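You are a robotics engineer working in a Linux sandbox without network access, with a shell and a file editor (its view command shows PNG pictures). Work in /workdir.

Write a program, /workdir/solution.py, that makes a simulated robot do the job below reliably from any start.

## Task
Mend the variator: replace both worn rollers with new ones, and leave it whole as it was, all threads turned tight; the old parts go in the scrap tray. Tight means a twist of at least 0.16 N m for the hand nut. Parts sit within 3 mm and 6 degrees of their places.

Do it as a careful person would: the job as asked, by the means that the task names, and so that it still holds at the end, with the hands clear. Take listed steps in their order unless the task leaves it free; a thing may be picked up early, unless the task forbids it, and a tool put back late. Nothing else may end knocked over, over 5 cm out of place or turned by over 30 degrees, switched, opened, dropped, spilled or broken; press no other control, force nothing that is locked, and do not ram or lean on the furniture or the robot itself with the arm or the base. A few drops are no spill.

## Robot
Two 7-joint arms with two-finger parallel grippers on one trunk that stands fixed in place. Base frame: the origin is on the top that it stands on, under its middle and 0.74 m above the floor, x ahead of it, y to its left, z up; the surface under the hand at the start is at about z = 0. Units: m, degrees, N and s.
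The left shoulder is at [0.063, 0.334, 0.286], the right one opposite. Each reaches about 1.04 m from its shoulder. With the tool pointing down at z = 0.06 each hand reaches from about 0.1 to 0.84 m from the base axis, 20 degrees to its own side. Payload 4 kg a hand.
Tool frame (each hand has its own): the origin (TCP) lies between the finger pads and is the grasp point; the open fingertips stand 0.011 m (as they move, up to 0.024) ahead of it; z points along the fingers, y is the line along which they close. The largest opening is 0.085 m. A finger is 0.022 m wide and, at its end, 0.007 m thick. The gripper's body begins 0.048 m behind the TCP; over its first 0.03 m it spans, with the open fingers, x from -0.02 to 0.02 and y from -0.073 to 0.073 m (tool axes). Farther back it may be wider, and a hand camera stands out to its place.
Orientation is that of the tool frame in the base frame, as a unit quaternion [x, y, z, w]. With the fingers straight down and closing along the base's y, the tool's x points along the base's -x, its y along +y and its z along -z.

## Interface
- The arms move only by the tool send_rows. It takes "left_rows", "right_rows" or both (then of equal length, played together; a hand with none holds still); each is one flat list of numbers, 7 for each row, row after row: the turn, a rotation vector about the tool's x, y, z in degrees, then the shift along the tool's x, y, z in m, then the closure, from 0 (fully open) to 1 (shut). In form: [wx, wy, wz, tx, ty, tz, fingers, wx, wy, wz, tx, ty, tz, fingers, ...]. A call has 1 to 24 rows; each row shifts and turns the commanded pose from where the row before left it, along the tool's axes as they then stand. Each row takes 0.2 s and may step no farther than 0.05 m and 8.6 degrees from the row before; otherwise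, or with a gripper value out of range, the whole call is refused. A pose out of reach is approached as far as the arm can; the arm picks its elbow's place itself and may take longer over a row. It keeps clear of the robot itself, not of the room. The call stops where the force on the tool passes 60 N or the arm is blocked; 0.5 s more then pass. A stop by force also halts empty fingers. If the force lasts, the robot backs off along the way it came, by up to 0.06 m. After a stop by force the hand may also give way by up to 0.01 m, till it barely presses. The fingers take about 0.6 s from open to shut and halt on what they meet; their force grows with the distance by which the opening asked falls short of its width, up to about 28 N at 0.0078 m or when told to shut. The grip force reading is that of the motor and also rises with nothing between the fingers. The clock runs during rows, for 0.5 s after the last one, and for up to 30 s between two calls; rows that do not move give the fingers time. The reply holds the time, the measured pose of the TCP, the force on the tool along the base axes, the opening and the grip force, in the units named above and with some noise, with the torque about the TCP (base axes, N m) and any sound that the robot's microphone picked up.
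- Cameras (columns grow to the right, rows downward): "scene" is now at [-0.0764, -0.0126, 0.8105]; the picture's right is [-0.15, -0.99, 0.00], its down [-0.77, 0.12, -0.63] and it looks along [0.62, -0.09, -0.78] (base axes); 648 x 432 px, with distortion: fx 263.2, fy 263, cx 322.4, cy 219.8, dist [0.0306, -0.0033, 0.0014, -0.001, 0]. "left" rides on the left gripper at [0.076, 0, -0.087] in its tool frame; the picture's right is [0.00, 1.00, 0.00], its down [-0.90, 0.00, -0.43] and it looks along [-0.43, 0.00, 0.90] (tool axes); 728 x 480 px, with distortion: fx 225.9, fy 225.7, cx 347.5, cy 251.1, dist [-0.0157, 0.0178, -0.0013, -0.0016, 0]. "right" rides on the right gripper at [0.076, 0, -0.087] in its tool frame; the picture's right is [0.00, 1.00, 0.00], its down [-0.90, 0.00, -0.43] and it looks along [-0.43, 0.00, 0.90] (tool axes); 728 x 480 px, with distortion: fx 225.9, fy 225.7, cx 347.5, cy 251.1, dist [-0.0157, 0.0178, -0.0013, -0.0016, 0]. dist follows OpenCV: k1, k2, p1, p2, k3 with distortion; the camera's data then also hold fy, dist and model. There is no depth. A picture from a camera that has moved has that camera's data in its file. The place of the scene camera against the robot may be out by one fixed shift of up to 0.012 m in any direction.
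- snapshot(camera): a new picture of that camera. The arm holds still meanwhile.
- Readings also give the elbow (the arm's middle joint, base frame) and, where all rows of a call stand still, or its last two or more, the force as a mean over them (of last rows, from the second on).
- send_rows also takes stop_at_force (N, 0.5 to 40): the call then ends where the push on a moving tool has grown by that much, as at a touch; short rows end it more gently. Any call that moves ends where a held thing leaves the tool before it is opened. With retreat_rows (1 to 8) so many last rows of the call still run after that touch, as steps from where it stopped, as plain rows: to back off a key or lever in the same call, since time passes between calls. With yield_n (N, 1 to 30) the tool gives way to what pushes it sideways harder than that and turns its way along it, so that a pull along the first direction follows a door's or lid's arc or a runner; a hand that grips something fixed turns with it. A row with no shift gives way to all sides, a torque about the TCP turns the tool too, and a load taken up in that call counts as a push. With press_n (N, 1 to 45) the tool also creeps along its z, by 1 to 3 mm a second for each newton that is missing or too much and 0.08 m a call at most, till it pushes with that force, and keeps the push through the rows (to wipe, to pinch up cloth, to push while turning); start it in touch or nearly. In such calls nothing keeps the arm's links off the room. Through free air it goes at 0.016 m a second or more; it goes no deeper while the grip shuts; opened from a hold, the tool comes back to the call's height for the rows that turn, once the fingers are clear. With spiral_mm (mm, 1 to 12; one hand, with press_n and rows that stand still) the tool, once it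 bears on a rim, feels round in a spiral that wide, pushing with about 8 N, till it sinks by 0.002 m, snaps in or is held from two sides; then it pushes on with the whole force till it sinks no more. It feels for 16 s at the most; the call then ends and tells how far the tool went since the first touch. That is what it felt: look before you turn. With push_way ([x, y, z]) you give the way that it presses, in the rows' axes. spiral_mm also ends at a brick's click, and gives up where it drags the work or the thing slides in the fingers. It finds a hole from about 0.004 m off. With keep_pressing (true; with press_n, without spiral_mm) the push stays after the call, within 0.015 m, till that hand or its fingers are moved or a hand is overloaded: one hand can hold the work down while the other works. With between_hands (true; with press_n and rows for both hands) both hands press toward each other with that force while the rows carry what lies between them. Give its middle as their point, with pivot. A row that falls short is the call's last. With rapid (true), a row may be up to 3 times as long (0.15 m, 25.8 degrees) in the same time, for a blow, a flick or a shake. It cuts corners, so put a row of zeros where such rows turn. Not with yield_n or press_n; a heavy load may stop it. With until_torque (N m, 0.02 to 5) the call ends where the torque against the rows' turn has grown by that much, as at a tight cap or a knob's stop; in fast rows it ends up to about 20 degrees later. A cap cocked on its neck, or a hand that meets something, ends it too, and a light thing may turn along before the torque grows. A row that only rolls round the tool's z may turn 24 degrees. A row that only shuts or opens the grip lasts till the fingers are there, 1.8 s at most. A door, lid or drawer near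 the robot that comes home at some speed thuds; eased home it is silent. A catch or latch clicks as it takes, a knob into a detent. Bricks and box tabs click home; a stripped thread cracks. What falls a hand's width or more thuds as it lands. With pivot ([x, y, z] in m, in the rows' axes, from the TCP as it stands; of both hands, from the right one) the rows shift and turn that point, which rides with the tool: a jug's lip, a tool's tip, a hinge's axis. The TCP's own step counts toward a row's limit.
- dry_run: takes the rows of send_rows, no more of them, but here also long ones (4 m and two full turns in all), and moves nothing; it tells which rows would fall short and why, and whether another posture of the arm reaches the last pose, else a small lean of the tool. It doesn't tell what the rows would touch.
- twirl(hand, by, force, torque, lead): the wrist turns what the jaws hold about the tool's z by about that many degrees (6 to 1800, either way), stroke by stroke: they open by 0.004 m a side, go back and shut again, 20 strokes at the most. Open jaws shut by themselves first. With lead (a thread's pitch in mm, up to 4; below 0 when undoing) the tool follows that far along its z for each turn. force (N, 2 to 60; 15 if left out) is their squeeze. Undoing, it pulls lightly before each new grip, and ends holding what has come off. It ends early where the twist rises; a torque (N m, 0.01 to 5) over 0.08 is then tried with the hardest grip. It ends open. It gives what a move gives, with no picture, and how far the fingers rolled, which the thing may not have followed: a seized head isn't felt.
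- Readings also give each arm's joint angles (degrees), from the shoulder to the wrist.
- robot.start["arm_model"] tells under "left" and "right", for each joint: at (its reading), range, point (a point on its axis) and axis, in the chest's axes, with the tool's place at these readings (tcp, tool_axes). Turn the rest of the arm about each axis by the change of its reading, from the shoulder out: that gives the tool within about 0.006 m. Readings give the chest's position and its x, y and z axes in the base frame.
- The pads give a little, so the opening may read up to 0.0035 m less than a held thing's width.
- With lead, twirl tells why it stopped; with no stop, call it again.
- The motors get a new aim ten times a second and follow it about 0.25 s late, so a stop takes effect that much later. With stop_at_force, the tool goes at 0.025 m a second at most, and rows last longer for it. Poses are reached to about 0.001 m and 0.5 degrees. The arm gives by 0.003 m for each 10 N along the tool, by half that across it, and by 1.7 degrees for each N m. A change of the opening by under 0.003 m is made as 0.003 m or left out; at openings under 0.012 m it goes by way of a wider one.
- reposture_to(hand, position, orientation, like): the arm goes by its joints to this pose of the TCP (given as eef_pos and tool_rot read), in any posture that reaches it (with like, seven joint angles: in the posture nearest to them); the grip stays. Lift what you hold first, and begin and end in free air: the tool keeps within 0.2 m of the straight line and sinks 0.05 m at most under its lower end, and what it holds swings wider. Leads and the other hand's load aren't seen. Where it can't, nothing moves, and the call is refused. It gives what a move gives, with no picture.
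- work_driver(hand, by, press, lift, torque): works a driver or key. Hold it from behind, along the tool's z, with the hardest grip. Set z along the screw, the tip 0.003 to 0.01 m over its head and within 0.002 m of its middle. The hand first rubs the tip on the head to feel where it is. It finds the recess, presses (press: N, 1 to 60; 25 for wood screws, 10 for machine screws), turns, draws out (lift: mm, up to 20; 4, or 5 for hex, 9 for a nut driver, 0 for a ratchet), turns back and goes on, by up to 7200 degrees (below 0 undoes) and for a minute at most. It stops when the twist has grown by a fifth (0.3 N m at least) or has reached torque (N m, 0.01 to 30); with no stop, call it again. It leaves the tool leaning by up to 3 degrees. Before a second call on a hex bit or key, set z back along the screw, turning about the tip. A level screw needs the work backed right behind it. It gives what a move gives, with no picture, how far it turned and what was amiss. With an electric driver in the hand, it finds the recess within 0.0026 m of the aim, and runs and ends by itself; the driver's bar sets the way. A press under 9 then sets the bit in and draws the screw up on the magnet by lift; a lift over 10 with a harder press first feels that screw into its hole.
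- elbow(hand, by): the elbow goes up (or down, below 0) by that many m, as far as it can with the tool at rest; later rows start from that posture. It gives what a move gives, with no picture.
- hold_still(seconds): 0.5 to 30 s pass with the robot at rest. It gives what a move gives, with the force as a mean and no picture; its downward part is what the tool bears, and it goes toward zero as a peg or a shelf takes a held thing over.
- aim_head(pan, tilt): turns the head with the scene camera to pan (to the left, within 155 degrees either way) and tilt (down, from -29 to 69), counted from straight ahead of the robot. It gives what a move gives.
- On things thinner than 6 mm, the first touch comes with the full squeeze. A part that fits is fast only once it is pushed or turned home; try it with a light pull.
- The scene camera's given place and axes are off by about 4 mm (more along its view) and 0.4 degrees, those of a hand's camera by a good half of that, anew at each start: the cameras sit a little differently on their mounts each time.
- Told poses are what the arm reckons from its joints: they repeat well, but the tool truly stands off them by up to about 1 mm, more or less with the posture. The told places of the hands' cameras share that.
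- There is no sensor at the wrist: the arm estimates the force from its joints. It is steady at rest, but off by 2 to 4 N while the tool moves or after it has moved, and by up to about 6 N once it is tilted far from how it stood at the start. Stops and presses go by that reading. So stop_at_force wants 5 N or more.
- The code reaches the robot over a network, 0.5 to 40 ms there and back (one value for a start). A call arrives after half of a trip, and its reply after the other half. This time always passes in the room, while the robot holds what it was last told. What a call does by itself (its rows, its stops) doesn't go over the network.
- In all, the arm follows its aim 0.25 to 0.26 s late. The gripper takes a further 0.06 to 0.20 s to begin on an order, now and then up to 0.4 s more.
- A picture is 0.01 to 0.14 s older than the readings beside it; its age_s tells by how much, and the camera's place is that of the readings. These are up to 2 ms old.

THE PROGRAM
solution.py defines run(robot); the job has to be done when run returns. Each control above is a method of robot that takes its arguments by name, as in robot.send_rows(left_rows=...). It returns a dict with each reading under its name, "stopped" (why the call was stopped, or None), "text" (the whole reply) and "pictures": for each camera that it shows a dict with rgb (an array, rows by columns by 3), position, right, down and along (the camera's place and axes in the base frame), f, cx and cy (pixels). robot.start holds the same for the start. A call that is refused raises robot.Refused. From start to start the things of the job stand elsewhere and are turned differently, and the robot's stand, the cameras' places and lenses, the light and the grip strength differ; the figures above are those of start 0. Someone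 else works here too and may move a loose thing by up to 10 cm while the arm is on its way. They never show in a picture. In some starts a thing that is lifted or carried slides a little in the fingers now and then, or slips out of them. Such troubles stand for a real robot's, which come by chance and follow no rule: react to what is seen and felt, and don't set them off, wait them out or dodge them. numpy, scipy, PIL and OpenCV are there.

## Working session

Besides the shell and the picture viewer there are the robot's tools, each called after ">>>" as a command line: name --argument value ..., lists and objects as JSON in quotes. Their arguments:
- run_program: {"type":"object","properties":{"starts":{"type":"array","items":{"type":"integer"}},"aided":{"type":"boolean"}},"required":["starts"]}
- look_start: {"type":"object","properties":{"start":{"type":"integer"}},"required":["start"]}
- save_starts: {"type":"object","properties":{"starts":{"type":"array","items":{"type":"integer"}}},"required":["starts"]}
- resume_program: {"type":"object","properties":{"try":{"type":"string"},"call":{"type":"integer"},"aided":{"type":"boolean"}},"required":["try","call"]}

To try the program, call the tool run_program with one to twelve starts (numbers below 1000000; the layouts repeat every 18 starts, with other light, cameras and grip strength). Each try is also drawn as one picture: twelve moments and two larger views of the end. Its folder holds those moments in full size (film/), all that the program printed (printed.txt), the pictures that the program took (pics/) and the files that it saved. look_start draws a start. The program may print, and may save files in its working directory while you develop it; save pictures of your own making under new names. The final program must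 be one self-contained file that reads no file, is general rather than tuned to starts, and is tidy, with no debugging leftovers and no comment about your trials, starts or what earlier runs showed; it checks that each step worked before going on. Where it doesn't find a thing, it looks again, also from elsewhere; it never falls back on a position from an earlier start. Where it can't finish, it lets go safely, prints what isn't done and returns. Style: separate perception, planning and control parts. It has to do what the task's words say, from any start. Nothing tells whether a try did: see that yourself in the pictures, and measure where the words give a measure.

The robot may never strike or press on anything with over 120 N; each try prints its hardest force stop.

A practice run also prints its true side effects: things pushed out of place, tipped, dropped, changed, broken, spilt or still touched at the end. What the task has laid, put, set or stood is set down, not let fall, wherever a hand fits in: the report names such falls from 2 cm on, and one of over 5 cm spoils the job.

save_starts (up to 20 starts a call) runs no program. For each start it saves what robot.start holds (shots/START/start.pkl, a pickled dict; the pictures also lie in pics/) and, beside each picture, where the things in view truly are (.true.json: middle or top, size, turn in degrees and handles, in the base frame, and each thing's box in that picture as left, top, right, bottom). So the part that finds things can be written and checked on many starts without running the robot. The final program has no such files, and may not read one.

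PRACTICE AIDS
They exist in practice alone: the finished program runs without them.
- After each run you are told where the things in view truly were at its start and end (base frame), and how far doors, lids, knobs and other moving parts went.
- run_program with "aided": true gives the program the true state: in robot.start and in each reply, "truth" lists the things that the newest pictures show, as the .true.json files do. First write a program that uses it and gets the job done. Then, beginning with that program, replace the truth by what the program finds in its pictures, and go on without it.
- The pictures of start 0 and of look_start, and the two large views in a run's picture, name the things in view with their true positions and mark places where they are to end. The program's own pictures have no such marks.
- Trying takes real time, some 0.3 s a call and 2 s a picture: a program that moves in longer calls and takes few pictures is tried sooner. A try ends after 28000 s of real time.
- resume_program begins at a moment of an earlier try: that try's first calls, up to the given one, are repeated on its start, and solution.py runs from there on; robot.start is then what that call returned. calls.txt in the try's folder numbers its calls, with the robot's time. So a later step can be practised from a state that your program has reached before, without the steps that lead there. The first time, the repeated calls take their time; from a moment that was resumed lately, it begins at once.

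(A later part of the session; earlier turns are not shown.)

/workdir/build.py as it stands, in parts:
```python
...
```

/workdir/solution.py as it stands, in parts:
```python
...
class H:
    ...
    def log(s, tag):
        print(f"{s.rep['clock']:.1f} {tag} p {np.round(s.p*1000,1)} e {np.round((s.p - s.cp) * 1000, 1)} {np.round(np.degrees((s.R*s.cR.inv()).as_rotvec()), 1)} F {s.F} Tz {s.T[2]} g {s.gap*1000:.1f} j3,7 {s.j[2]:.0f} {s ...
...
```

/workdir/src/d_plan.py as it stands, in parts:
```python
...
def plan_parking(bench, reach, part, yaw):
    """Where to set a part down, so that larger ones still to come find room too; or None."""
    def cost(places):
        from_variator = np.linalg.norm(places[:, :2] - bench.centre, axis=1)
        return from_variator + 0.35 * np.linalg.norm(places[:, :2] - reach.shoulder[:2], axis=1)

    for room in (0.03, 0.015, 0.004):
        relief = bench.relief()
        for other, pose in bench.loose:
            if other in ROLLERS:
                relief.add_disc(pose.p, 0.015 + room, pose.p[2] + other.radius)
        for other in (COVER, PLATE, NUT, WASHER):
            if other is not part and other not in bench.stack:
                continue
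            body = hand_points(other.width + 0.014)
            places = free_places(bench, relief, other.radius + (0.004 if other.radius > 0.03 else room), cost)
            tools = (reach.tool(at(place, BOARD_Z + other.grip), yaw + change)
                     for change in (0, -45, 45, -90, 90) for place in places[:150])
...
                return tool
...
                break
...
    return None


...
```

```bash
            tool = next((tool for tool in tools if usable(reach, relief, body, tool.raised(0.003), 0)), None)
            if other is part and tool is not None:
                return tool
            if tool is None:
                break
            relief.add_disc(tool.p, other.radius + room / 3, BOARD_Z + other.height)
    return None


def resting_tool(reach, part, in_hand, place, yaw, lean):
    """The tool pose at which a held part just rests on a place."""
    tool = reach.tool(place, yaw, lean)
    held = tool.pose * in_hand
    lowest = held(body_points(part))[:, 2].min()
    return Tool(place + place - at(held.p, lowest), tool.yaw, lean)


def plan_relay(bench, reach, part, in_hand, now, lean):
    """Where to set a roller down, with the hand at this lean, so that it can be taken by its faces; or None."""
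    relief, body = bench.relief(), hand_points(ROLLER_OPENING + 0.005)
    for room in (0.04, 0.025):
        places = free_places(bench, relief, room, lambda p: np.linalg.norm(p[:, :2] - now.p[:2], axis=1))
        for place in places[:400:5]:
            for change in sorted(range(-180, 180, 30), key=abs):
                tool = resting_tool(reach, part, in_hand, place, now.yaw + change, lean)
                if not usable(reach, relief, body, tool.raised(0.003), 0):
                    continue
                held = tool.pose * in_hand
                after = reach.tool(at(place, BOARD_Z + part.radius + tip_reach(part.width)), bearing(held.axis) + 90)
                if held.tilt < 45 or any(usable(reach, relief, body, reach.tool(after.p, after.yaw + a), 0.003) for a in (0, 180)):
                    return tool
    return None


def plan_scrapping(bench, reach, part, in_hand):
    """Where to set a roller down in the tray, or None."""
    relief, body = bench.relief(margin=0.005), hand_points(ROLLER_OPENING)
    floor = bench.tray.p[2] + TRAY_FLOOR
    spots = [bench.tray((x, y, 0)) for x in (-0.024, -0.012, 0, 0.012, 0.024) for y in (-0.018, 0, 0.018)]
    first = not any(bench.in_tray(pose.p) for _, pose in bench.loose)
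    spots.sort(key=lambda spot: apart(spot, bench.tray.p) if not first else -apart(spot, reach.shoulder))
    outward = reach.middle_yaw(bench.tray.p)
    yaws = sorted((bench.tray.spin + a for a in range(0, 360, 15)), key=lambda a: abs(wrap(a - outward)) + 2 * abs(wrap(a - bench.tray.spin, 90)))
    for above in (0.001, 0.008, 0.016):
        for lean in (0, 15, 25, 35, 45):
            for yaw, spot in itertools.product(yaws[:5], spots):
                tool = resting_tool(reach, part, in_hand, at(spot, floor), yaw, lean)
                load = np.vstack([body, in_hand(part.outline)])
                if usable(reach, relief, load, tool.raised(above), 0):
                    return tool.raised(above - 0.001)
    return None


def plan_view(reach, point, height, yaw):
    """A tool pose that puts the camera straight over a point, or as near to that as the arm reaches."""
    for change in sorted(range(-180, 180, 20), key=abs):
        tool = reach.tool(at(point, height - CAMERA_ABOVE) + CAMERA_AHEAD * heading(yaw + change), yaw + change)
        if reach.allows(tool):
            return tool
    return reach.gate(reach.tool(at(point, height - CAMERA_ABOVE), reach.middle_yaw(at(point, 0))))
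E
cat > src/e_arm.py <<'E'


# ======================================================================================
# Control
# ======================================================================================

ROWS_PER_CALL = 24
TOUCH = 6.0                 # N that end a careful move


class Mishap(Failure):
    """A move went amiss in a way that is worth another try."""


def closure(gap):
    return float(np.clip(1 - gap / FULL_GAP, 0, 1))


class Arm:
    """One arm: turns poses into rows, and keeps track of its commanded pose and of what it holds."""

    def __init__(self, robot, side):
        self.robot, self.side = robot, side
        self.reach = Reach(robot.start['arm_model'][side], np.array(robot.start['chest position']))
        self.part = self.in_hand = self.width = None
        self.read(robot.start)
        self.restart()
        self.closure = closure(self.gap)

    def read(self, reply):
        self.pose = Pose(np.array(reply[self.side + '_eef_pos'], float), Rot.from_quat(reply[self.side + '_tool_rot']).as_matrix())
        self.gap = reply[self.side + '_finger_gap']
        self.twist = reply[self.side + '_torque'][2]
        self.roll_joint = reply[self.side + '_joint angles'][6]
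        return reply

    def measured(self):
        """The measured pose as a Tool."""
        yaw = bearing(self.pose.R[:, 1]) - 90
        lean = math.degrees(math.atan2(-self.pose.axis @ heading(yaw), -self.pose.axis[2]))
        about = self.reach.middle_yaw(self.pose.p) + self.roll_joint
        return Tool(self.pose.p, about + wrap(yaw - about), lean)

    def restart(self):
        """After a stop, the robot's commanded pose is the measured one."""
        self.command, self.aim = self.pose, self.measured()

    @property
    def held(self):
        """The pose of the part in the fingers."""
        return self.pose * self.in_hand

    def send(self, rows, **options):
        """Play rows; tell whether they all ran."""
        for first in range(0, len(rows), ROWS_PER_CALL):
            batch = np.array(rows[first:first + ROWS_PER_CALL], float)
            reply = self.read(self.robot.send_rows(**{self.side + '_rows': batch.ravel().tolist()}, **options))
            for row in batch:
                self.command = self.command * Pose(row[3:6], Rot.from_rotvec(row[:3], degrees=True).as_matrix())
            stopped = reply['stopped'] or 'out of reach' in reply['text']
            if stopped:
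                self.restart()
            if self.part is not None and self.gap < self.width - 0.004:
                part, self.part = self.part, None
                raise Mishap(f'the {part.name} slipped out of the fingers')
            if stopped:
                return False
        return True

    def row(self, before, after):
        step = before.inverse() * after
        return [*Rot.from_matrix(step.R).as_rotvec(degrees=True), *step.p, self.closure]

    def follow(self, stops, step=0.04, **options):
        """Go through tool poses on straight lines; tell whether the last was reached."""
        rows, before, start = [], self.command, self.aim
        for stop in stops:
            count = max(np.linalg.norm(stop.p - before.p) / step, (abs(stop.yaw - start.yaw) + abs(stop.lean - start.lean)) / 7.5)
            if count < 0.05 and stop is not stops[-1]:
                continue
            count = max(1, math.ceil(count))
            offset = start.pose.inverse() * before
            slant = Rot.from_matrix(offset.R).as_rotvec()
            for k in range(1, count + 1):
                left = 1 - k / count
                after = start.toward(stop, k / count).pose * Pose(left * offset.p, Rot.from_rotvec(left * slant).as_matrix())
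                rows.append(self.row(before, after))
                before = after
            start = stop
        arrived = self.send(rows, **options)
        if arrived:
            self.aim = stops[-1]
        return arrived

    def move(self, stops, step=0.04):
        """Go through free air; then take half of what the hand stands off its aim into account."""
        if not self.follow(stops, step):
            raise Mishap('the arm was stopped on its way')
        error = self.command.inverse() * self.pose
        self.command = self.command * Pose(error.p / 2, Rot.from_rotvec(Rot.from_matrix(error.R).as_rotvec() / 2).as_matrix())

    def feel(self, goal, force=TOUCH, step=0.005):
        """Go slowly toward a pose until something is touched; tell whether it was."""
        return not self.follow([goal], step, stop_at_force=force)

    def set_fingers(self, gap):
        self.closure = closure(gap)
        self.send([[0] * 6 + [self.closure]])

    def take(self, part, pose, width):
        """Shut the fingers on a part; tell whether they found it."""
        self.set_fingers(0)
        if abs(self.gap - width) > 0.0028:
            return False
        self.hold(part, pose, width)
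        return True

    def hold(self, part, pose, width):
        in_hand = self.pose.inverse() * pose
        self.part, self.width, self.in_hand = part, width, Pose(in_hand.p * [1, 0, 1], in_hand.R)

    def release(self, gap):
        self.part = None
        self.set_fingers(gap)

    def roll(self, degrees, gap, lead=0.0, per_row=14.0, **options):
        """Set the fingers, then turn about the upright tool's axis, rising by `lead` for each turn to the left."""
        rows = [[0] * 6 + [closure(gap)]] if closure(gap) != self.closure else []
        self.closure = closure(gap)
        count = math.ceil(abs(degrees) / per_row)
        rise = lead * degrees / 360
        rows += [[0, 0, -degrees / count, 0, 0, -rise / count, self.closure]] * count
        goal = Tool(self.aim.p + rise * UP, self.aim.yaw + degrees, self.aim.lean)
        arrived = self.send(rows, **options)
        if arrived:
            self.aim = goal
        return arrived

    def reposture(self, tool):
        """Go to a pose by the joints, ending with the elbow up."""
        middle = self.reach.middle_yaw(tool.p)
        like = [middle + 180, 26, 0, 89, 0, 65, tool.yaw - middle]
        reply = self.read(self.robot.reposture_to(hand=self.side, position=tool.p.tolist(), like=like,
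                                                  orientation=Rot.from_matrix(tool.pose.R).as_quat().tolist()))
        self.restart()
        if not reply['stopped'] and np.linalg.norm(self.pose.p - tool.p) < 0.003:
            self.command, self.aim = tool.pose, tool
E
cat > src/f_job.py <<'E'


# ======================================================================================
# The job
# ======================================================================================

WORK_YAW = -90.0            # the large parts come off and go on with the camera to the left
STROKE = 320.0              # the wrist's turn for one grip on the nut
NUT_OPENING = 0.047
TIGHT_LAG = 0.7             # degrees by which the wrist stays behind its aim once the nut is tight


class Repair:
    """The steps of the job. Each looks before it acts, checks what it did, and tries again if need be."""

    def __init__(self, robot):
        self.robot = robot
        self.arm = Arm(robot, 'right')
        self.reach = self.arm.reach
        self.mount, self.gain = np.zeros(6), np.ones(3)
        self.bench = None
        self.posts = None       # bearing of a guide post of the pulley
        self.channels = []      # (bearing, kind of roller or None)
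        self.worn_count = 0

    def steps(self):
        return [('find the variator', self.survey),
                ('undo the hand nut', lambda: self.take_off(NUT)),
                ('take the washer off', lambda: self.take_off(WASHER)),
                ('take the dust cover off', lambda: self.take_off(COVER)),
                ('take the ramp plate off', lambda: self.take_off(PLATE)),
                ('put the worn rollers in the scrap tray', self.scrap_worn_rollers),
                ('fit the new rollers', self.fit_new_rollers),
                ('put the ramp plate on', lambda: self.put_on(PLATE)),
                ('put the dust cover on', lambda: self.put_on(COVER)),
                ('put the washer on', lambda: self.put_on(WASHER)),
                ('screw the hand nut tight', lambda: self.put_on(NUT)),
                ('check the whole', self.inspect)]

    # ---- looking and moving --------------------------------------------------------------

    def look(self):
        picture = self.arm.read(self.robot.snapshot(camera='right'))['pictures']['right']
        return View(picture, self.arm.gap, self.arm.pose, self.mount, self.gain)

    def go(self, goal, gap=None):
        """Bring the tool to a pose, clear of everything; an empty hand sets its opening on the way."""
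        arm = self.arm
        body = hand_points(arm.gap if gap is None else max(gap, arm.gap))
        if arm.part is not None:
            body = np.vstack([body, arm.in_hand(body_points(arm.part))])
        elif gap is not None:
            arm.closure = closure(gap)
        arm.move(plan_route(self.reach, self.bench.relief(), body, arm.aim, goal), 0.04 if arm.part is None else 0.03)

    def look_over(self, point, height):
        self.go(plan_view(self.reach, point, height, self.arm.aim.yaw))
        return self.look()

    def rise(self, by):
        self.arm.move([self.arm.aim.raised(by)], 0.015)

    def recover(self, mishap):
        """Get clear after a mishap, and leave empty fingers open."""
        print(f'Trying again: {mishap}.')
        if self.arm.part is None:
            self.arm.set_fingers(max(self.arm.gap + 0.008, ROLLER_OPENING))
        self.arm.follow([self.arm.aim.raised(0.02)], 0.01)

    def persist(self, action, tries=6):
        """Repeat an action until it tells that nothing is left to do."""
        trouble = 'it did not succeed'
        for _ in range(tries):
            try:
                if action():
                    return
            except Mishap as mishap:
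                trouble = str(mishap)
                self.recover(mishap)
        raise Failure(trouble)

    # ---- finding things --------------------------------------------------------------------

    def first_sight(self):
        """Roughly where the variator is: from the first pictures, else by turning the head."""
        start = self.robot.start
        middle = self.reach.shoulder + [0.45, 0.15, 0]
        centre = find_variator([View(picture) for picture in start['pictures'].values()], middle, 0.5)
        for pan, tilt in ((-15, 50), (-40, 50), (15, 50), (-15, 65), (-15, 35)):
            if centre is None:
                self.robot.aim_head(pan=pan, tilt=tilt)
                centre = find_variator([View(self.robot.snapshot(camera='scene')['pictures']['scene'])], middle, 0.5)
        return middle[:2] if centre is None else centre

    def survey(self):
        """Find the variator, the board, the tray and the new rollers, and calibrate the hand camera."""
        arm, centre = self.arm, self.first_sight()
        left = Arm(self.robot, 'left')
        if left.pose.p[1] < 0.14:
            left.follow([Tool(np.array([0.48, 0.15, 0.42]), left.aim.yaw)])
        arm.reposture(Tool(at(centre, 0.33), WORK_YAW))
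        first = self.stroke_yaws(centre)[0]
        for shift in ((0, 0), (-0.06, 0.05), (0.05, -0.04), (-0.1, -0.05)):
            if shift != (0, 0):
                arm.move([arm.aim.at_height(0.33), Tool(at(centre + shift, 0.33), WORK_YAW)])
            views = [self.look()]
            self.gain = colour_gain(views[0], centre)
            views[0].adjust(self.mount, self.gain)
            seen = find_variator(views, centre, 0.35)
            if seen is None:
                continue
            centre = seen
            for offset, z, yaw in (((0.03, -0.05), 0.28, -170), ((-0.04, 0.0), 0.23, -250), ((0, 0), 0.21, first)):
                arm.move([Tool(at(centre + offset, z), yaw)])
                views.append(self.look())
            found = calibrate_camera(views, centre)
            log('calibration', found)  # DEV
            if found is None:
                continue
            mount, centre = found
            for view in views:
                view.adjust(mount, self.gain)
            board = find_board(views, centre)
            if board is not None:
                self.mount, self.bench = mount, Bench(board, centre)
                self.bench.tray = find_tray(views[0], board, board.pose.p, board.half.max())
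                for view in views[1::-1]:
                    for pose in find_rollers(view, NEW_ROLLER, board):
                        self.bench.note(NEW_ROLLER, pose)
                log('board', board.pose, board.half, board.leaflet, len(board.rails), 'tray', self.bench.tray, [p for _, p in self.bench.loose])  # DEV
                return
            for view in views:
                view.adjust(self.mount, self.gain)
        raise Failure('the variator and its board were not found')

    def viewpoints(self, near):
        """Views from above: first round a place, then all over the board."""
        board = self.bench.board
        long = board.pose.R[:, np.argmax(board.half)] * board.half.max()
        across = board.pose.R[:, np.argmin(board.half)] * board.half.min()
        points = [board.pose.p + a * long + b * across for a in (0.55, -0.4, 0) for b in (0.4, -0.9)]
        for point in [near] + sorted(points, key=lambda p: apart(p, near)):
            yield self.look_over(point, 0.36)

    def see_variator(self, view):
        """Update the spindle's place from a view; tell whether it was seen."""
        bench = self.bench
        pose = find_round(view, COVER, COVER.seat, bench.centre, 0.12) if COVER in bench.stack else \
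            find_round(view, PULLEY, PULLEY.seat, bench.centre, 0.12)
        if pose is not None:
            bench.centre = pose.p[:2] if NUT in bench.stack else find_spindle(view, pose.p)
        log('variator', pose, bench.centre)  # DEV
        return pose is not None

    def view_variator(self):
        """A view of the variator from above, with the spindle's place brought up to date."""
        for height in (0.29, 0.36, 0.30, 0.40):
            for _ in range(2):
                view = self.look_over(self.bench.centre, height)
                if not self.see_variator(view):
                    break
                if apart(view.camera.p, self.bench.centre) < 0.025:
                    return view
        raise Failure('the variator is no longer seen')

    def is_on(self, view, part):
        """Whether a part sits on the spindle."""
        seated = upright(at(self.bench.centre, part.seat))
        if part is PLATE:
            return view.share('black', seated(revolve((0.033, 0.012), (0.045, 0.008)))) > 0.5 and plate_spin(view, seated) is not None
        pose, quality = fit_pose([view], part, seated, [0.0015, 0.0015, 0.0015, 1, 1, 0.01], (5, 3, 2))
        colour = view.share(part.colour, pose(revolve((0.8 * part.radius, part.rim))))
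        log('is_on', part.name, pose, quality, colour)  # DEV
        return quality > 0.5 and colour > 0.4 and apart(pose.p, seated.p) < 0.003 and abs(pose.p[2] - part.seat) < 0.0035

    def sightings(self, view, part, near, half):
        """Poses of loose parts of a kind in a view."""
        bench = self.bench
        if part in ROLLERS:
            return [pose for pose in find_rollers(view, part, bench.board)
                    if apart(pose.p, near) < 1.5 * half and apart(pose.p, bench.centre) > 0.075 and not bench.in_tray(pose.p)]
        levels = [BOARD_Z, 0.0] + ([COVER.seat + COVER.rim + 0.001] if COVER in bench.stack and part is not COVER else [])
        for level in levels:
            pose = find_round(view, part, level, near, half)
            if pose is None or bench.board.beyond(pose.p) > 0.12:
                continue
            on_variator = apart(pose.p, bench.centre) < COVER.radius
            if level == (levels[-1] if on_variator else bench.board.level(pose.p)) and (level > BOARD_Z) == on_variator:
                return [pose]
        return []

    def search(self, part, near):
        """Look for a loose part, from one place after another."""
        for view in self.viewpoints(near):
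            poses = self.sightings(view, part, view.camera.p, 0.3)
            log('search', part.name, poses)  # DEV
            for pose in poses:
                self.bench.note(part, pose)
            if poses:
                return min(poses, key=lambda pose: apart(pose.p, near))
        raise Failure(f'no {part.name} was found')

    # ---- picking up and setting down -------------------------------------------------------

    def plan_grip(self, part, pose, yaw):
        planner = plan_roller_grip if part in ROLLERS else plan_round_grip
        return planner(self.bench, self.reach, part, pose, yaw)

    def pick_up(self, part):
        """Pick a loose part up, looking again from just above it. Gives the grip."""
        arm, bench = self.arm, self.bench
        near = arm.pose.p
        for _ in range(8):
            yaw = arm.aim.yaw if part in ROLLERS else WORK_YAW
            known = [pose for other, pose in bench.loose if other is part and not bench.in_tray(pose.p)]
            known = known or [self.search(part, near)]
            plans = [(pose, self.plan_grip(part, pose, yaw)) for pose in known]
            pose, grip = min(plans, key=lambda p: (p[1] is None, p[1] is None or not p[1].by_faces, apart(p[0].p, near)))
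            if grip is None:
                view = self.look_over(pose.p, 0.26)
            else:
                self.go(grip.tool.raised(HOVER), grip.opening)
                view = self.look()
            near = pose.p
            seen = min(self.sightings(view, part, near, 0.13), key=lambda s: apart(s.p, near), default=None)
            log('pick', part.name, pose, '->', seen, grip)  # DEV
            bench.forget(part, near)
            if seen is None:
                continue
            if part not in ROLLERS:
                seen = Pose(seen.p, seen.R @ turn('z', pose.spin))
            bench.note(part, seen)
            grip = self.plan_grip(part, seen, arm.aim.yaw)
            if grip is None or not self.is_above(grip):
                continue
            over = grip.tool.raised(0.022)
            arm.closure = closure(grip.opening)
            arm.move([over])
            if arm.feel(grip.tool) and arm.pose.p[2] > grip.tool.p[2] + 0.003:
                raise Mishap(f'the fingers came down on something at the {part.name}')
            if not arm.take(part, seen, grip.width):
                raise Mishap(f'the fingers missed the {part.name}')
            bench.forget(part, seen.p)
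            return grip
        raise Failure(f'no way was found to pick the {part.name} up')

    def is_above(self, grip):
        aim, goal = self.arm.aim, grip.tool.raised(HOVER)
        return np.linalg.norm(aim.p - goal.p) < 0.012 and abs(aim.yaw - goal.yaw) < 16 and abs(aim.lean - goal.lean) < 15

    def check_hold(self, view=None):
        """Measure how the part now sits in the fingers."""
        arm, view = self.arm, view or self.look()
        pose = fit_held(view, arm.part, arm.held)
        log('hold', arm.part.name, arm.in_hand, '->', pose and arm.pose.inverse() * pose)  # DEV
        if pose is not None:
            if arm.part is PLATE:
                spin = plate_spin(view, pose)
                log('spin', spin, pose.spin)  # DEV
                if spin is not None:
                    pose = Pose(pose.p, pose.R @ turn('z', wrap(spin - 30 - pose.spin, 120)))
            arm.in_hand = arm.pose.inverse() * pose
        return pose is not None

    def set_down(self, tool, opening):
        """Lower the held part till it touches, near the height of this tool pose, and let go."""
        arm, part = self.arm, self.arm.part
        self.go(tool.raised(0.02))
        if arm.feel(tool.raised(-0.002)) and arm.pose.p[2] > tool.p[2] + 0.004:
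            arm.feel(tool.raised(-0.002))
        pose = arm.held
        arm.release(opening)
        self.rise(0.03)
        return part, pose

    def park(self):
        """Set the held round part down on a free place of the board."""
        arm, part = self.arm, self.arm.part
        tool = plan_parking(self.bench, self.reach, part, WORK_YAW)
        log('park', part.name, tool)  # DEV
        if tool is None:
            raise Failure(f'there is no room for the {part.name}')
        _, pose = self.set_down(tool, part.width + 0.014)
        self.bench.note(part, upright(at(pose.p, BOARD_Z), pose.spin))

    # ---- taking the variator apart -----------------------------------------------------------

    def take_off(self, part):
        self.persist(lambda: self.try_taking_off(part))

    def try_taking_off(self, part):
        arm, bench = self.arm, self.bench
        if arm.part is None and part not in bench.stack:
            if self.is_on(self.view_variator(), part):
                bench.stack.append(part)
            elif apart(self.search(part, arm.pose.p).p, bench.centre) < COVER.radius:
                self.pick_up(part)
            else:
                return True
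        if part in bench.stack:
            self.unscrew_nut() if part is NUT else self.grip_on_spindle(part)
            bench.stack.remove(part)
            arm.move([arm.aim.at_height(SPINDLE_TOP + 0.012 + part.grip)], 0.01)
        self.park()
        return True

    def over_spindle(self, part, yaw, height):
        """Hover over the spindle with open fingers, and look that the part is there."""
        for _ in range(3):
            self.go(Tool(at(self.bench.centre, height), yaw), min(part.width + 0.014, NUT_OPENING))
            view = self.look()
            if not self.see_variator(view):
                view = self.view_variator()
            if apart(self.arm.pose.p, self.bench.centre) < 0.004:
                if self.is_on(view, part):
                    return view
                raise Mishap(f'the {part.name} is not seen on the spindle')
        raise Mishap('the variator was not where it had been')

    def grip_on_spindle(self, part):
        arm, bench = self.arm, self.bench
        view = self.over_spindle(part, WORK_YAW, 0.205)
        pose = upright(at(bench.centre, part.seat))
        if part is PLATE:
            self.posts = plate_spin(view, pose)
            pose = upright(pose.p, self.posts - 30)
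        tool = Tool(pose.p + part.grip * UP, WORK_YAW)
        arm.move([tool.at_height(SPINDLE_TOP + 0.03), tool.raised(0.018)], 0.02)
        if arm.feel(tool) and arm.pose.p[2] > tool.p[2] + 0.003:
            raise Mishap(f'the fingers came down on the {part.name}')
        if not arm.take(part, pose, part.width):
            raise Mishap(f'the fingers missed the {part.name}')

    def stroke_yaws(self, centre):
        """The two ends of a stroke of the wrist."""
        middle = self.reach.middle_yaw(at(centre, 0))
        return middle - STROKE / 2, middle + STROKE / 2

    def regrip_nut(self, yaw, base):
        """Open the fingers and turn them to a yaw, round the nut whose underside is at `base`."""
        arm = self.arm
        arm.part = None
        if not arm.roll(yaw - arm.aim.yaw, NUT_OPENING):
            raise Mishap('the wrist was stopped at the nut')
        tool = Tool(at(self.bench.centre, base + NUT.grip), yaw)
        if np.linalg.norm(arm.pose.p - tool.p) > 0.0008:
            arm.move([tool])

    def nut_comes_free(self):
        """Pull lightly at the nut."""
        start = self.arm.aim
        if not self.arm.feel(start.raised(0.004), step=0.001):
            return True
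        self.arm.follow([start])
        return False

    def unscrew_nut(self, base=NUT.seat):
        arm = self.arm
        first, _ = self.stroke_yaws(self.bench.centre)
        if base == NUT.seat:
            self.over_spindle(NUT, first, 0.21)
            tool = Tool(at(self.bench.centre, base + NUT.grip), first)
            arm.move([tool.raised(0.022)])
            if arm.feel(tool):
                raise Mishap('the fingers came down on the hand nut')
        for stroke in range(12):
            if stroke or base != NUT.seat:
                self.regrip_nut(first, base)
            arm.roll(STROKE, 0, THREAD_PITCH)
            if abs(arm.gap - NUT.width) > 0.003:
                raise Mishap('the fingers lost the hand nut')
            base = min(base + THREAD_PITCH * (arm.aim.yaw - first) / 360, SPINDLE_TOP + 0.001)
            if base > SPINDLE_TOP - 0.002 and self.nut_comes_free():
                arm.hold(NUT, upright(arm.pose.p - NUT.grip * UP), NUT.width)
                return
        raise Failure('the hand nut does not come off')

    # ---- the rollers -----------------------------------------------------------------------

    def read_channels(self):
        """Look into the open pulley; note each channel's bearing and what it holds."""
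        view = self.view_variator()
        pulley = find_round(view, PULLEY, PULLEY.seat, self.bench.centre, 0.01)
        self.pulley = self.bench.centre if pulley is None else pulley.p[:2]
        spin = pulley_spin(view, self.pulley)
        self.posts += wrap(spin + 30 - self.posts, 60)
        self.channels = [(spin + 60 * k, channel_content(view, self.pulley, spin + 60 * k)) for k in range(CHANNELS)]
        log('channels', self.pulley, spin, self.posts, [p and p.name for _, p in self.channels])  # DEV
        return view

    def channel_tool(self, angle, tips):
        """The tool pose over a channel, closing across it, with shut fingertips at this height."""
        p = at(channel_pose(self.pulley, angle).p, tips + tip_reach(NEW_ROLLER.width))
        middle = self.reach.middle_yaw(p)
        return Tool(p, middle + wrap(angle - middle, 180))

    def lift_roller(self, part, angle):
        """Take a roller out of its channel, by as much of its faces as stands over the walls."""
        arm = self.arm
        tips = WALL_Z + 0.002
        self.go(self.channel_tool(angle, 0.13), ROLLER_OPENING)
        arm.move([self.channel_tool(angle, tips + 0.012)])
        for _ in range(4):
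            if arm.feel(self.channel_tool(angle, tips)) and arm.pose.p[2] > self.channel_tool(angle, tips + 0.004).p[2]:
                raise Mishap('the fingers came down on the pulley')
            if arm.take(part, channel_pose(self.pulley, angle), part.width):
                self.rise(0.03)
                return
            tips += 0.0015 if arm.gap > part.width else -0.0015
            arm.set_fingers(ROLLER_OPENING)
        raise Mishap(f'the fingers missed the {part.name}')

    def see_tray(self, view):
        """Update the tray's pose and what lies in it from a view; tell whether it was seen."""
        bench = self.bench
        near = bench.board.pose.p if bench.tray is None else bench.tray.p
        tray = find_tray(view, bench.board, near, 0.4 if bench.tray is None else 0.13)
        if tray is not None:
            bench.loose = [(part, pose) for part, pose in bench.loose if not bench.in_tray(pose.p)]
            bench.tray = tray
            for pose in scrap_in_tray(view, tray):
                bench.note(WORN_ROLLER, pose)
        log('tray', tray, [pose for _, pose in bench.loose if bench.in_tray(pose.p)])  # DEV
        return tray is not None

    def find_the_tray(self):
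        near = self.bench.board.pose.p if self.bench.tray is None else self.bench.tray.p
        if not any(self.see_tray(view) for view in self.viewpoints(near)):
            raise Failure('the scrap tray was not found')

    def scrapped(self):
        return sum(part is WORN_ROLLER and self.bench.in_tray(pose.p) for part, pose in self.bench.loose)

    def scrap_held(self):
        """Lay the held roller in the scrap tray."""
        arm, bench = self.arm, self.bench
        if bench.tray is None:
            self.find_the_tray()
        for _ in range(4):
            tool = plan_scrapping(bench, self.reach, arm.part, arm.in_hand)
            if tool is not None:
                self.go(tool.raised(0.075))
                view = self.look()
                self.check_hold(view)
            if tool is None or not self.see_tray(view):
                self.find_the_tray()
                continue
            tool = plan_scrapping(bench, self.reach, arm.part, arm.in_hand)
            log('scrap at', tool)  # DEV
            if tool is not None and apart(tool.p, arm.aim.p) < 0.05:
                bench.note(*self.set_down(tool, arm.width + 0.009))
                return
        raise Failure('no way was found into the scrap tray')

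    def scrap_worn_rollers(self):
        self.persist(self.scrap_one, tries=12)

    def scrap_one(self):
        if self.arm.part is None:
            self.read_channels()
            worn = [angle for angle, part in self.channels if part is WORN_ROLLER]
            self.worn_count = max(self.worn_count, sum(part is not NEW_ROLLER for _, part in self.channels))
            if not self.worn_count:
                raise Mishap('no worn roller is seen')
            if worn:
                self.lift_roller(WORN_ROLLER, worn[0])
            elif self.scrapped() < self.worn_count:
                self.pick_up(WORN_ROLLER)
            else:
                return True
        self.scrap_held()
        return False

    def fetch_new_roller(self):
        """End with a new roller held by its faces; one that stands or lies badly is first laid elsewhere."""
        arm, bench = self.arm, self.bench
        for _ in range(6):
            if arm.part is None and self.pick_up(NEW_ROLLER).by_faces:
                return
            if abs(arm.in_hand.axis[1]) > 0.9:
                return
            tip_over = arm.held.tilt < 45 and arm.aim.lean < -15
            tool = plan_relay(bench, self.reach, NEW_ROLLER, arm.in_hand, arm.aim, arm.aim.lean + TIP_OVER * tip_over)
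            log('relay', tool)  # DEV
            if tool is None:
                raise Failure('there is no room to lay a roller down')
            _, pose = self.set_down(tool, ROLLER_OPENING + 0.005)
            place = at(pose.p, BOARD_Z + NEW_ROLLER.radius)
            bench.note(NEW_ROLLER, lying(place, bearing(pose.axis)) if pose.tilt > 45 else upright(place - 0.0025 * UP))
        raise Failure('a new roller could not be brought into a good grip')

    def fit_new_rollers(self):
        self.persist(self.fit_one, tries=12)

    def fit_one(self):
        arm = self.arm
        if arm.part is None:
            if not self.channels:
                self.read_channels()
            if all(part is NEW_ROLLER for _, part in self.channels):
                return True
        self.channels = []
        self.fetch_new_roller()
        self.check_hold(self.read_channels())
        empty = [angle for angle, part in self.channels if part is None]
        self.channels = []
        if not empty:
            raise Failure('no empty channel is seen')
        tool = self.channel_tool(empty[0], WALL_Z + 0.0015)
        offset = (tool.pose * arm.in_hand).p - channel_pose(self.pulley, empty[0]).p - 0.0015 * heading(empty[0])
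        tool = Tool(tool.p - at(offset, min(offset[2], 0)), tool.yaw)
        self.go(tool.raised(0.035))
        arm.move([tool.raised(0.016)])
        if arm.feel(tool) and arm.pose.p[2] > tool.p[2] + 0.004:
            raise Mishap('the new roller did not go into its channel')
        arm.release(ROLLER_OPENING)
        self.rise(0.03)
        return False

    # ---- building the variator up ----------------------------------------------------------

    def put_on(self, part):
        self.attempt = 0
        self.persist(lambda: self.try_putting_on(part), tries=10)

    def seating_tool(self, part, yaw, base):
        """The tool pose that holds the part level on the spindle's axis, its underside at `base`."""
        in_hand = self.arm.in_hand
        tipped = math.degrees(math.atan2(-in_hand.axis[0], -in_hand.axis[2])) if in_hand.axis[2] < 0 else 0.0
        tool = Tool(np.zeros(3), yaw, -tipped if abs(tipped) > 1.5 else 0.0)
        return Tool(at(self.bench.centre, base) - (tool.pose * in_hand).p, tool.yaw, tool.lean)

    def seating_yaw(self, part):
        """The yaw that gives the part the turn it had; the plate's shoes have to meet the posts."""
        arm = self.arm
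        if part is NUT:
            return self.stroke_yaws(self.bench.centre)[1]
        change = wrap(self.posts - 30 - arm.held.spin, 120) if part is PLATE else -arm.held.spin
        tool = self.reach.tool(at(self.bench.centre, 0.2), arm.aim.yaw + change)
        return tool.yaw if self.reach.allows(tool) else tool.yaw + math.copysign(120, WORK_YAW - tool.yaw)

    def try_putting_on(self, part):
        arm, bench = self.arm, self.bench
        self.attempt += 1
        if arm.part is None:
            if self.attempt > 1 and self.is_on(self.view_variator(), part):
                bench.stack.append(part)
                return True
            self.pick_up(part)
        elif self.attempt % 2:
            self.see_variator(self.look_over(bench.centre + 0.035 * heading(arm.aim.yaw)[:2], 0.31))
        self.go(self.seating_tool(part, self.seating_yaw(part), SPINDLE_TOP + 0.014))
        view = self.look()
        self.check_hold(view)
        if part in (WASHER, NUT):
            self.see_variator(view)
        yaw = self.seating_yaw(part)
        arm.move([self.seating_tool(part, yaw, SPINDLE_TOP + 0.006)])
        if part is NUT:
            self.screw_on_nut(yaw)
        else:
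            self.lower_onto_seat(part, yaw)
        bench.stack.append(part)
        arm.move([arm.aim.at_height(0.205)], 0.02)
        view = self.look()
        if not (self.see_variator(view) and self.is_on(view, part)) and not self.is_on(self.view_variator(), part):
            bench.stack.remove(part)
            raise Mishap(f'the {part.name} is not seen in its place')
        return True

    def lower_onto_seat(self, part, yaw):
        arm = self.arm
        seat = self.seating_tool(part, yaw, part.seat)
        for _ in range(2):
            touched = arm.feel(seat.raised(-0.004))
            log('seat', part.name, touched, arm.pose.p - seat.p)  # DEV
            if touched and arm.pose.p[2] < seat.p[2] + 0.002:
                arm.release(part.width + 0.014)
                return
        arm.move([seat.raised(SPINDLE_TOP + 0.012 - part.seat)], 0.01)
        raise Mishap(f'the {part.name} did not come down on its seat')

    def screw_on_nut(self, yaw):
        arm = self.arm
        first, last = self.stroke_yaws(self.bench.centre)
        on_tip = self.seating_tool(NUT, yaw, SPINDLE_TOP - 0.001)
        touched = arm.feel(on_tip.raised(-0.004), step=0.002)
        log('nut touch', touched, arm.pose.p - on_tip.p)  # DEV
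        if not touched:
            raise Mishap('the hand nut did not meet the spindle')
        base = SPINDLE_TOP - 0.001
        low = arm.pose.p[2] - on_tip.p[2]
        turns = np.linspace(0, STROKE, 24)[1:]
        arm.follow([self.seating_tool(NUT, yaw - a, base + low - THREAD_PITCH * a / 360) for a in turns])
        base -= THREAD_PITCH * STROKE / 360
        if self.nut_comes_free():
            raise Mishap('the thread did not take')
        for _ in range(14):
            self.regrip_nut(last, base)
            free = arm.roll(-STROKE, 0, THREAD_PITCH, until_torque=0.25)
            base = max(base - THREAD_PITCH * (last - arm.aim.yaw) / 360, NUT.seat)
            log('stroke', free, arm.aim.yaw, arm.measured().yaw - arm.aim.yaw, arm.twist, base)  # DEV
            if abs(arm.gap - NUT.width) > 0.003:
                raise Failure('the fingers lost the hand nut')
            if free and arm.measured().yaw - arm.aim.yaw < TIGHT_LAG:
                continue
            if arm.aim.yaw < first + 50:
                self.regrip_nut(first + 90, base)
            if self.tighten():
                if base > NUT.seat + 0.004:
                    self.unscrew_nut(base)
                    raise Mishap('the hand nut jammed on its way down')
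                arm.release(NUT_OPENING)
                return
        raise Failure('the hand nut does not get tight')

    def tighten(self):
        """Turn on slowly; the nut is tight when the wrist twice running stays well behind its aim."""
        arm, held_back = self.arm, 0
        for _ in range(6):
            arm.roll(-8, 0, per_row=3)
            lag = arm.measured().yaw - arm.aim.yaw
            log('tighten', lag, arm.twist)  # DEV
            held_back = held_back + 1 if lag > TIGHT_LAG else 0
            if held_back == 2:
                return True
        return False

    # ---- the end ---------------------------------------------------------------------------

    def inspect(self):
        """See that the variator is whole and the old rollers are in the tray."""
        view = self.view_variator()
        if not (self.is_on(view, COVER) and self.is_on(view, NUT)):
            raise Failure('the variator does not look whole')
        self.persist(self.tidy_one)

    def tidy_one(self):
        if self.arm.part is None:
            self.find_the_tray()
            if self.scrapped() >= self.worn_count:
                return True
            self.pick_up(WORN_ROLLER)
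        self.scrap_held()
        return False

    def withdraw(self):
        """Set down whatever is still held, and bring the hand clear."""
        arm = self.arm
        try:
            if arm.part in ROLLERS:
                tool = plan_relay(self.bench, self.reach, arm.part, arm.in_hand, arm.aim, 0.0)
                self.set_down(tool or arm.aim, ROLLER_OPENING + 0.005)
            elif arm.part is not None:
                self.park()
        except Failure as failure:
            print(f'The part in the hand could not be set down: {failure}.')
        if arm.part is None and arm.closure > closure(arm.gap + 0.004):
            arm.set_fingers(arm.gap + 0.012)
        high = arm.aim.at_height(max(arm.aim.p[2], 0.25))
        arm.follow([high if self.reach.allows(high, 175) else self.reach.gate(high)], 0.02)


def run(robot):
    repair = Repair(robot)
    steps = repair.steps()
    for number, (name, step) in enumerate(steps):
        if skip(repair, number):  # DEV
            continue  # DEV
        try:
            step()
        except (Failure, robot.Refused) as trouble:
            repair.withdraw()
            print(f'Could not {name}: {trouble}. Not done:', '; '.join(name for name, _ in steps[number:]) + '.')
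            return
    repair.withdraw()
    print('The variator is mended.')
E
cat >> src/c_find.py <<'E'


def scrap_in_tray(view, tray):
    """Rough poses of the worn rollers in the tray."""
    z = tray.p[2] + TRAY_FLOOR + WORN_ROLLER.radius
    places = [p for p in view.blobs('brown', z, 1.5e-4) if (np.abs(tray.inverse()(p)[:2]) < TRAY_HALF - 0.006).all()]
    return [lying(place, tray.spin) for place in places]
E
cat > dev/wrap.py <<'E'


# ---------------- dev wrapper ----------------
import pickle, base64, time, traceback, builtins, zlib
np.set_printoptions(suppress=True, linewidth=250, precision=4)
_LOG = open('log.txt', 'w')
def _fmt(x):
    if isinstance(x, Pose): return f'<{np.round(x.p*1000,1).tolist()} ax{np.round(np.degrees(x.axis[:2]),1).tolist()} sp{x.spin:.1f}>'
    if isinstance(x, Tool): return f'T<{np.round(x.p*1000,1).tolist()} y{x.yaw:.1f} l{x.lean:.1f}>'
    if isinstance(x, Grip): return f'G({_fmt(x.tool)} faces={x.by_faces})'
    if isinstance(x, np.ndarray): return str(np.round(x * 1000, 1).tolist())
    if isinstance(x, (list, tuple)): return '[' + ' '.join(_fmt(y) for y in x) + ']'
    if isinstance(x, float): return f'{x:.4g}'
    return str(x)
def log(*a): builtins.print('   ', *[_fmt(x) for x in a], file=_LOG, flush=True)
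def print(*a):
    builtins.print(*a); builtins.print('!!!', *a, file=_LOG, flush=True)
class _Spy:
    def __init__(s, robot):
        s._r = robot; s.n = CALL0; s.start = robot.start; s.Refused = robot.Refused; s.truth = {}; s.cpu = time.process_time()
        s.out = open('replies.pkl', 'wb'); pickle.dump(('start', {}, s._plain(robot.start)), s.out)
    def _plain(s, rep):
        rep = dict(rep)
        rep['pictures'] = {k: {**v, 'rgb': None, 'png': cv2.imencode('.png', v['rgb'])[1]} for k, v in (rep.get('pictures') or {}).items()}
        return rep
    def __getattr__(s, name):
        f = getattr(s._r, name)
        def call(**kw):
            cpu = time.process_time() - s.cpu
            rep = f(**kw); s.n += 1
            pickle.dump((name, kw, s._plain(rep)), s.out); s.out.flush()
            rows = kw.get('right_rows') or kw.get('left_rows') or []
            opts = ' '.join(f'{k[:5]}={v}' for k, v in kw.items() if k in ('stop_at_force', 'until_torque'))
            extra = [l for l in rep['text'].split('\n') if any(w in l for w in ('sound', 'heard', 'out of reach'))]
            R = Rot.from_quat(rep['right_tool_rot']).as_matrix(); j = rep['right_joint angles']
            builtins.print(f"{s.n} {rep['clock']:.1f} {name[:4]} {len(rows)//7 or ''} {opts} {np.round(np.array(rep['right_eef_pos'])*1000,1).tolist()} y{bearing(R[:,1])-90:.1f} g{rep['right_finger_gap']*1000:.1f} F{rep['right_ft_force']} Tz{rep['right_torque'][2]} j{j[2]:.0f},{j[6]:.0f}",
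                           f'cpu{cpu:.1f}' if cpu > 0.4 else '', (rep['stopped'] or '')[:70], *[e[:150] for e in extra], file=_LOG, flush=True)
            t = rep.get('truth')
            if name == 'snapshot' and t:
                for x in (t.get('things', t) if isinstance(t, dict) else t):
                    line = f"{x['name']} {np.round(np.array(x['centre'])*1000).astype(int).tolist()} yaw {x['yaw']} tilt {x['tilt']}"
                    if line not in s.truth and s.truth.get('on'): builtins.print('      T', line, file=_LOG)
                    s.truth[line] = 1
                s.truth['on'] = 1
            s.cpu = time.process_time()
            return rep
        return call
def _dump(o):
    if isinstance(o, Part): return ('@part', o.name)
    if isinstance(o, (Pose, Tool, Board, Reach, Arm, Bench)):
        d = {k: _dump(v) for k, v in vars(o).items() if k not in ('robot', 'bare', 'grid')}
        return ('@' + type(o).__name__, d)
    if isinstance(o, (list, tuple)): return ('@seq', type(o) is tuple, [_dump(x) for x in o])
    return o
def _load(o, robot):
    if isinstance(o, tuple):
        if o[0] == '@part': return next(p for p in globals().values() if isinstance(p, Part) and p.name == o[1])
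        if o[0] == '@seq': r = [_load(x, robot) for x in o[2]]; return tuple(r) if o[1] else r
        d = {k: _load(v, robot) for k, v in o[1].items()}; cls = globals()[o[0][1:]]
        x = Bench(d['board'], d['centre']) if cls is Bench else cls.__new__(cls)
        vars(x).update(d)
        if cls is Arm: x.robot = robot
        return x
    return o
def skip(repair, number):
    if number < STEP0: return True
    if number > STEP1: raise SystemExit
    if number == STEP0 and STATE:
        vars(repair).update({k: _load(v, repair.robot) for k, v in pickle.loads(zlib.decompress(base64.b64decode(STATE)))['vars'].items()})
    state = {'vars': {k: _dump(v) for k, v in vars(repair).items() if k != 'robot'}, 'call': repair.robot.n, 'start': {k: repair.robot.start[k] for k in ('arm_model', 'chest position')}}
    open(f'state{number}.txt', 'wb').write(base64.b64encode(zlib.compress(pickle.dumps(state))))
    builtins.print(f'=== step {number} {repair.steps()[number][0]} (after call {repair.robot.n})', file=_LOG, flush=True)
    return False
_run = run
def run(robot):
    spy = _Spy(robot)
    if STATE: spy.start = {**pickle.loads(zlib.decompress(base64.b64decode(STATE)))['start'], **robot.start}
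    try: _run(spy)
    except SystemExit: pass
    except Exception:
        traceback.print_exc(file=_LOG); _LOG.flush(); raise
E
cat > build.py <<'E'
"""build.py final | dev [--until N] [--from RUN STEP]"""
import sys,glob,pickle,base64,zlib
src=''.join(open(f).read() for f in sorted(glob.glob('/workdir/src/[a-z]_*.py')))
a=sys.argv[1:]
if a[0]=='final':
    out=''.join(l for l in src.splitlines(True) if not l.rstrip().endswith('# DEV'))
else:
    s0,s1,state,call=0,99,'',0
    if '--until' in a: s1=int(a[a.index('--until')+1])
    if '--from' in a:
        run,s0=a[a.index('--from')+1],int(a[a.index('--from')+2])
        d=glob.glob(f'/workdir/runs/{run}*')[0]
        state=open(f'{d}/state{s0}.txt').read(); call=pickle.loads(zlib.decompress(base64.b64decode(state)))['call']
        print('resume',d.split('/')[-1],'call',call)
    out=src+f'\nSTEP0,STEP1,CALL0,STATE={s0},{s1},{call},{state!r}\n'+open('/workdir/dev/wrap.py').read()
open('/workdir/solution.py','w').write(out); compile(out,'s','exec'); print(len(out.splitlines()),'lines')
E
sed -i "s#src/\[a-c\]_#src/[a-f]_#" dev/t1.py
cat > /tmp/t.py <<'E'
exec(open('/workdir/dev/t1.py').read())
import time,json
def T(f,*a,**k):
    t=time.time(); r=f(*a,**k); return r,'%.0fms'%((time.time()-t)*1e3)
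def ft(t): return t and f'{(t.p*1e3).round().astype(int).tolist()} y{t.yaw:.0f} l{t.lean:.0f}'
print(len(hand_points(0.03)))
for k in range(18):
    s=pickle.load(open(f'/workdir/shots/{k}/start.pkl','rb')); reach=Reach(s['arm_model']['right'],np.array(s['chest position']))
    C=np.array([0.47 if k in(5,13) else 0.52,-0.23])
    rails=[(-0.13+a,b) for a in(-0.012,0.012) for b in (-0.01,0,0.01)]+[(x,y) for x in np.arange(0.13,0.33,0.03) for y in(-0.04,0.03)]
    board=Board(upright(at(C+[0,0.078],0)),np.array([0.35,0.168]),np.array([at(C+r,0) for r in rails]),np.array([0,1.,0]))
    b=Bench(board,C); b.tray=upright(at(C+[0.27,0.15],0.009))
    for cam in('scene','left','right'):
        for t in json.load(open(f'/workdir/shots/{k}/pics/000_{cam}.true.json'))['things']:
            if 'roller' in t['name'] and t['centre'][2]<0.05:
                b.note(NEW_ROLLER,upright(t['centre']) if t['centre'][2]-board.level(t['centre'])<0.0105 else lying(t['centre'],t['yaw']+90))
    out=[];t0=time.time()
    for part in (NUT,WASHER,COVER,PLATE):
        b.stack.remove(part); t=plan_parking(b,reach,part,-90); out.append(ft(t))
        if t: b.note(part,upright(at(t.p,0.009)))
    ih=Pose(np.array([0,0,0.027]),turn('x',90))
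    for i in range(2):
        t=plan_scrapping(b,reach,WORN_ROLLER,ih); out.append(ft(t)); b.note(WORN_ROLLER,t.pose*ih)
    print(k,*out,'%.1fs'%(time.time()-t0),sep=' | ')
    for part,pose in list(b.loose):
        if part is NEW_ROLLER:
            g,t=T(plan_roller_grip,b,reach,part,pose,-170); r=''
            if g and not g.by_faces:
                b.forget(part,pose.p); r,t2=T(plan_relay,b,reach,part,g.tool.pose.inverse()*pose,g.tool,g.tool.lean+75*(pose.tilt<45 and g.tool.lean<-15)); r=(ft(r),t2)
            if not g or not g.by_faces or g.tool.lean: print('      ',pose.p,round(pose.tilt),g and (ft(g.tool),g.by_faces),t,r)
E
python /tmp/t.py
```

```text
2409
0 | [640, -92, 34] y-90 l0 | [260, -62, 32] y-90 l0 | [370, -142, 63] y-90 l0 | [500, -82, 46] y-90 l0 | [795, -80, 50] y-180 l15 | [759, -80, 50] y-180 l15 | 0.1s
       [ 0.61 -0.19  0.02] 90 ('[618, -189, 38] y-179 l-14', False) 11ms ('[644, -152, 38] y-179 l-14', '10ms')
1 | [640, -142, 34] y-90 l0 | [640, -72, 32] y-90 l0 | [370, -142, 63] y-90 l0 | [500, -82, 46] y-90 l0 | [795, -80, 50] y-180 l15 | [759, -80, 50] y-180 l15 | 0.1s
       [ 0.44 -0.35  0.01] 0 ('[451, -353, 28] y-210 l-25', False) 9ms ('[630, -308, 35] y-90 l50', '52ms')
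2 | [260, -62, 34] y-90 l0 | [680, -62, 32] y-90 l0 | [370, -142, 63] y-90 l0 | [500, -82, 46] y-90 l0 | [795, -80, 50] y-180 l15 | [759, -80, 50] y-180 l15 | 0.1s
       [ 0.62 -0.19  0.02] 90 ('[626, -180, 39] y-95 l-28', True) 10ms 
3 | [260, -62, 34] y-90 l0 | [670, -232, 32] y-90 l0 | [370, -142, 63] y-90 l0 | [500, -82, 46] y-90 l0 | [795, -80, 50] y-180 l15 | [759, -80, 50] y-180 l15 | 0.1s
4 | [630, -122, 34] y-90 l0 | [260, -62, 32] y-90 l0 | [370, -142, 63] y-90 l0 | [500, -82, 46] y-90 l0 | [795, -80, 50] y-180 l15 | [759, -80, 50] y-180 l15 | 0.1s
       [ 0.65 -0.22  0.02] 90 ('[655, -216, 41] y-120 l-14', True) 9ms 
5 | [590, -62, 34] y-90 l0 | [620, -232, 32] y-90 l0 | [320, -142, 63] y-90 l0 | [450, -82, 46] y-90 l0 | [716, -80, 51] y-180 l0 | [745, -80, 50] y-180 l15 | 0.1s
       [ 0.59 -0.16  0.02] 90 ('[584, -153, 41] y-250 l14', True) 8ms 
6 | [630, -122, 34] y-90 l0 | [260, -62, 32] y-90 l0 | [370, -142, 63] y-90 l0 | [500, -82, 46] y-90 l0 | [795, -80, 50] y-180 l15 | [759, -80, 50] y-180 l15 | 0.1s
       [ 0.47 -0.35  0.01] 0 ('[476, -360, 28] y-230 l-25', False) 10ms ('[673, -87, 35] y-80 l50', '33ms')
7 | [640, -142, 34] y-90 l0 | [640, -72, 32] y-90 l0 | [370, -142, 63] y-90 l0 | [500, -82, 46] y-90 l0 | [795, -80, 50] y-180 l15 | [759, -80, 50] y-180 l15 | 0.1s
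8 | [630, -122, 34] y-90 l0 | [260, -62, 32] y-90 l0 | [370, -142, 63] y-90 l0 | [500, -82, 46] y-90 l0 | [795, -80, 50] y-180 l15 | [759, -80, 50] y-180 l15 | 0.1s
9 | [640, -142, 34] y-90 l0 | [640, -72, 32] y-90 l0 | [370, -142, 63] y-90 l0 | [500, -82, 46] y-90 l0 | [795, -80, 50] y-180 l15 | [759, -80, 50] y-180 l15 | 0.1s
10 | [640, -82, 34] y-90 l0 | [630, -132, 32] y-90 l0 | [370, -142, 63] y-90 l0 | [500, -82, 46] y-90 l0 | [795, -80, 50] y-180 l15 | [759, -80, 50] y-180 l15 | 0.1s
       [ 0.62 -0.23  0.02] 90 ('[628, -227, 41] y-160 l-14', True) 8ms 
11 | [640, -142, 34] y-90 l0 | [640, -72, 32] y-90 l0 | [370, -142, 63] y-90 l0 | [500, -82, 46] y-90 l0 | [795, -80, 50] y-180 l15 | [759, -80, 50] y-180 l15 | 0.1s
       [ 0.63 -0.35  0.01] 0 ('[642, -352, 28] y-170 l-25', False) 8ms ('[625, -307, 35] y-110 l50', '39ms')
12 | [260, -62, 34] y-90 l0 | [610, -112, 32] y-90 l0 | [370, -142, 63] y-90 l0 | [500, -82, 46] y-90 l0 | [795, -80, 50] y-180 l15 | [759, -80, 50] y-180 l15 | 0.1s
       [ 0.63 -0.35  0.01] 0 ('[640, -348, 28] y-190 l-25', False) 9ms ('[675, -97, 35] y-70 l50', '11ms')
13 | [620, -152, 34] y-90 l0 | [630, -72, 32] y-90 l0 | [500, -82, 63] y-90 l0 | [260, -82, 46] y-90 l0 | [716, -80, 51] y-180 l0 | [745, -80, 50] y-180 l15 | 0.1s
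14 | [630, -122, 34] y-90 l0 | [260, -62, 32] y-90 l0 | [370, -142, 63] y-90 l0 | [500, -82, 46] y-90 l0 | [795, -80, 50] y-180 l15 | [759, -80, 50] y-180 l15 | 0.1s
15 | [640, -142, 34] y-90 l0 | [640, -72, 32] y-90 l0 | [370, -142, 63] y-90 l0 | [500, -82, 46] y-90 l0 | [795, -80, 50] y-180 l15 | [759, -80, 50] y-180 l15 | 0.1s
16 | [260, -62, 34] y-90 l0 | None | [370, -142, 63] y-90 l0 | [500, -82, 46] y-90 l0 | [795, -80, 50] y-180 l15 | [759, -80, 50] y-180 l15 | 0.2s
17 | [640, -142, 34] y-90 l0 | [640, -72, 32] y-90 l0 | [370, -142, 63] y-90 l0 | [500, -82, 46] y-90 l0 | [795, -80, 50] y-180 l15 | [759, -80, 50] y-180 l15 | 0.1s
```

```bash
cd /workdir && sed -i 's/for place in places\[:150\])/for place in places[:900:2])/' src/d_plan.py && python /tmp/t.py | grep -c None; python build.py dev
```

```text
0
1884 lines
```

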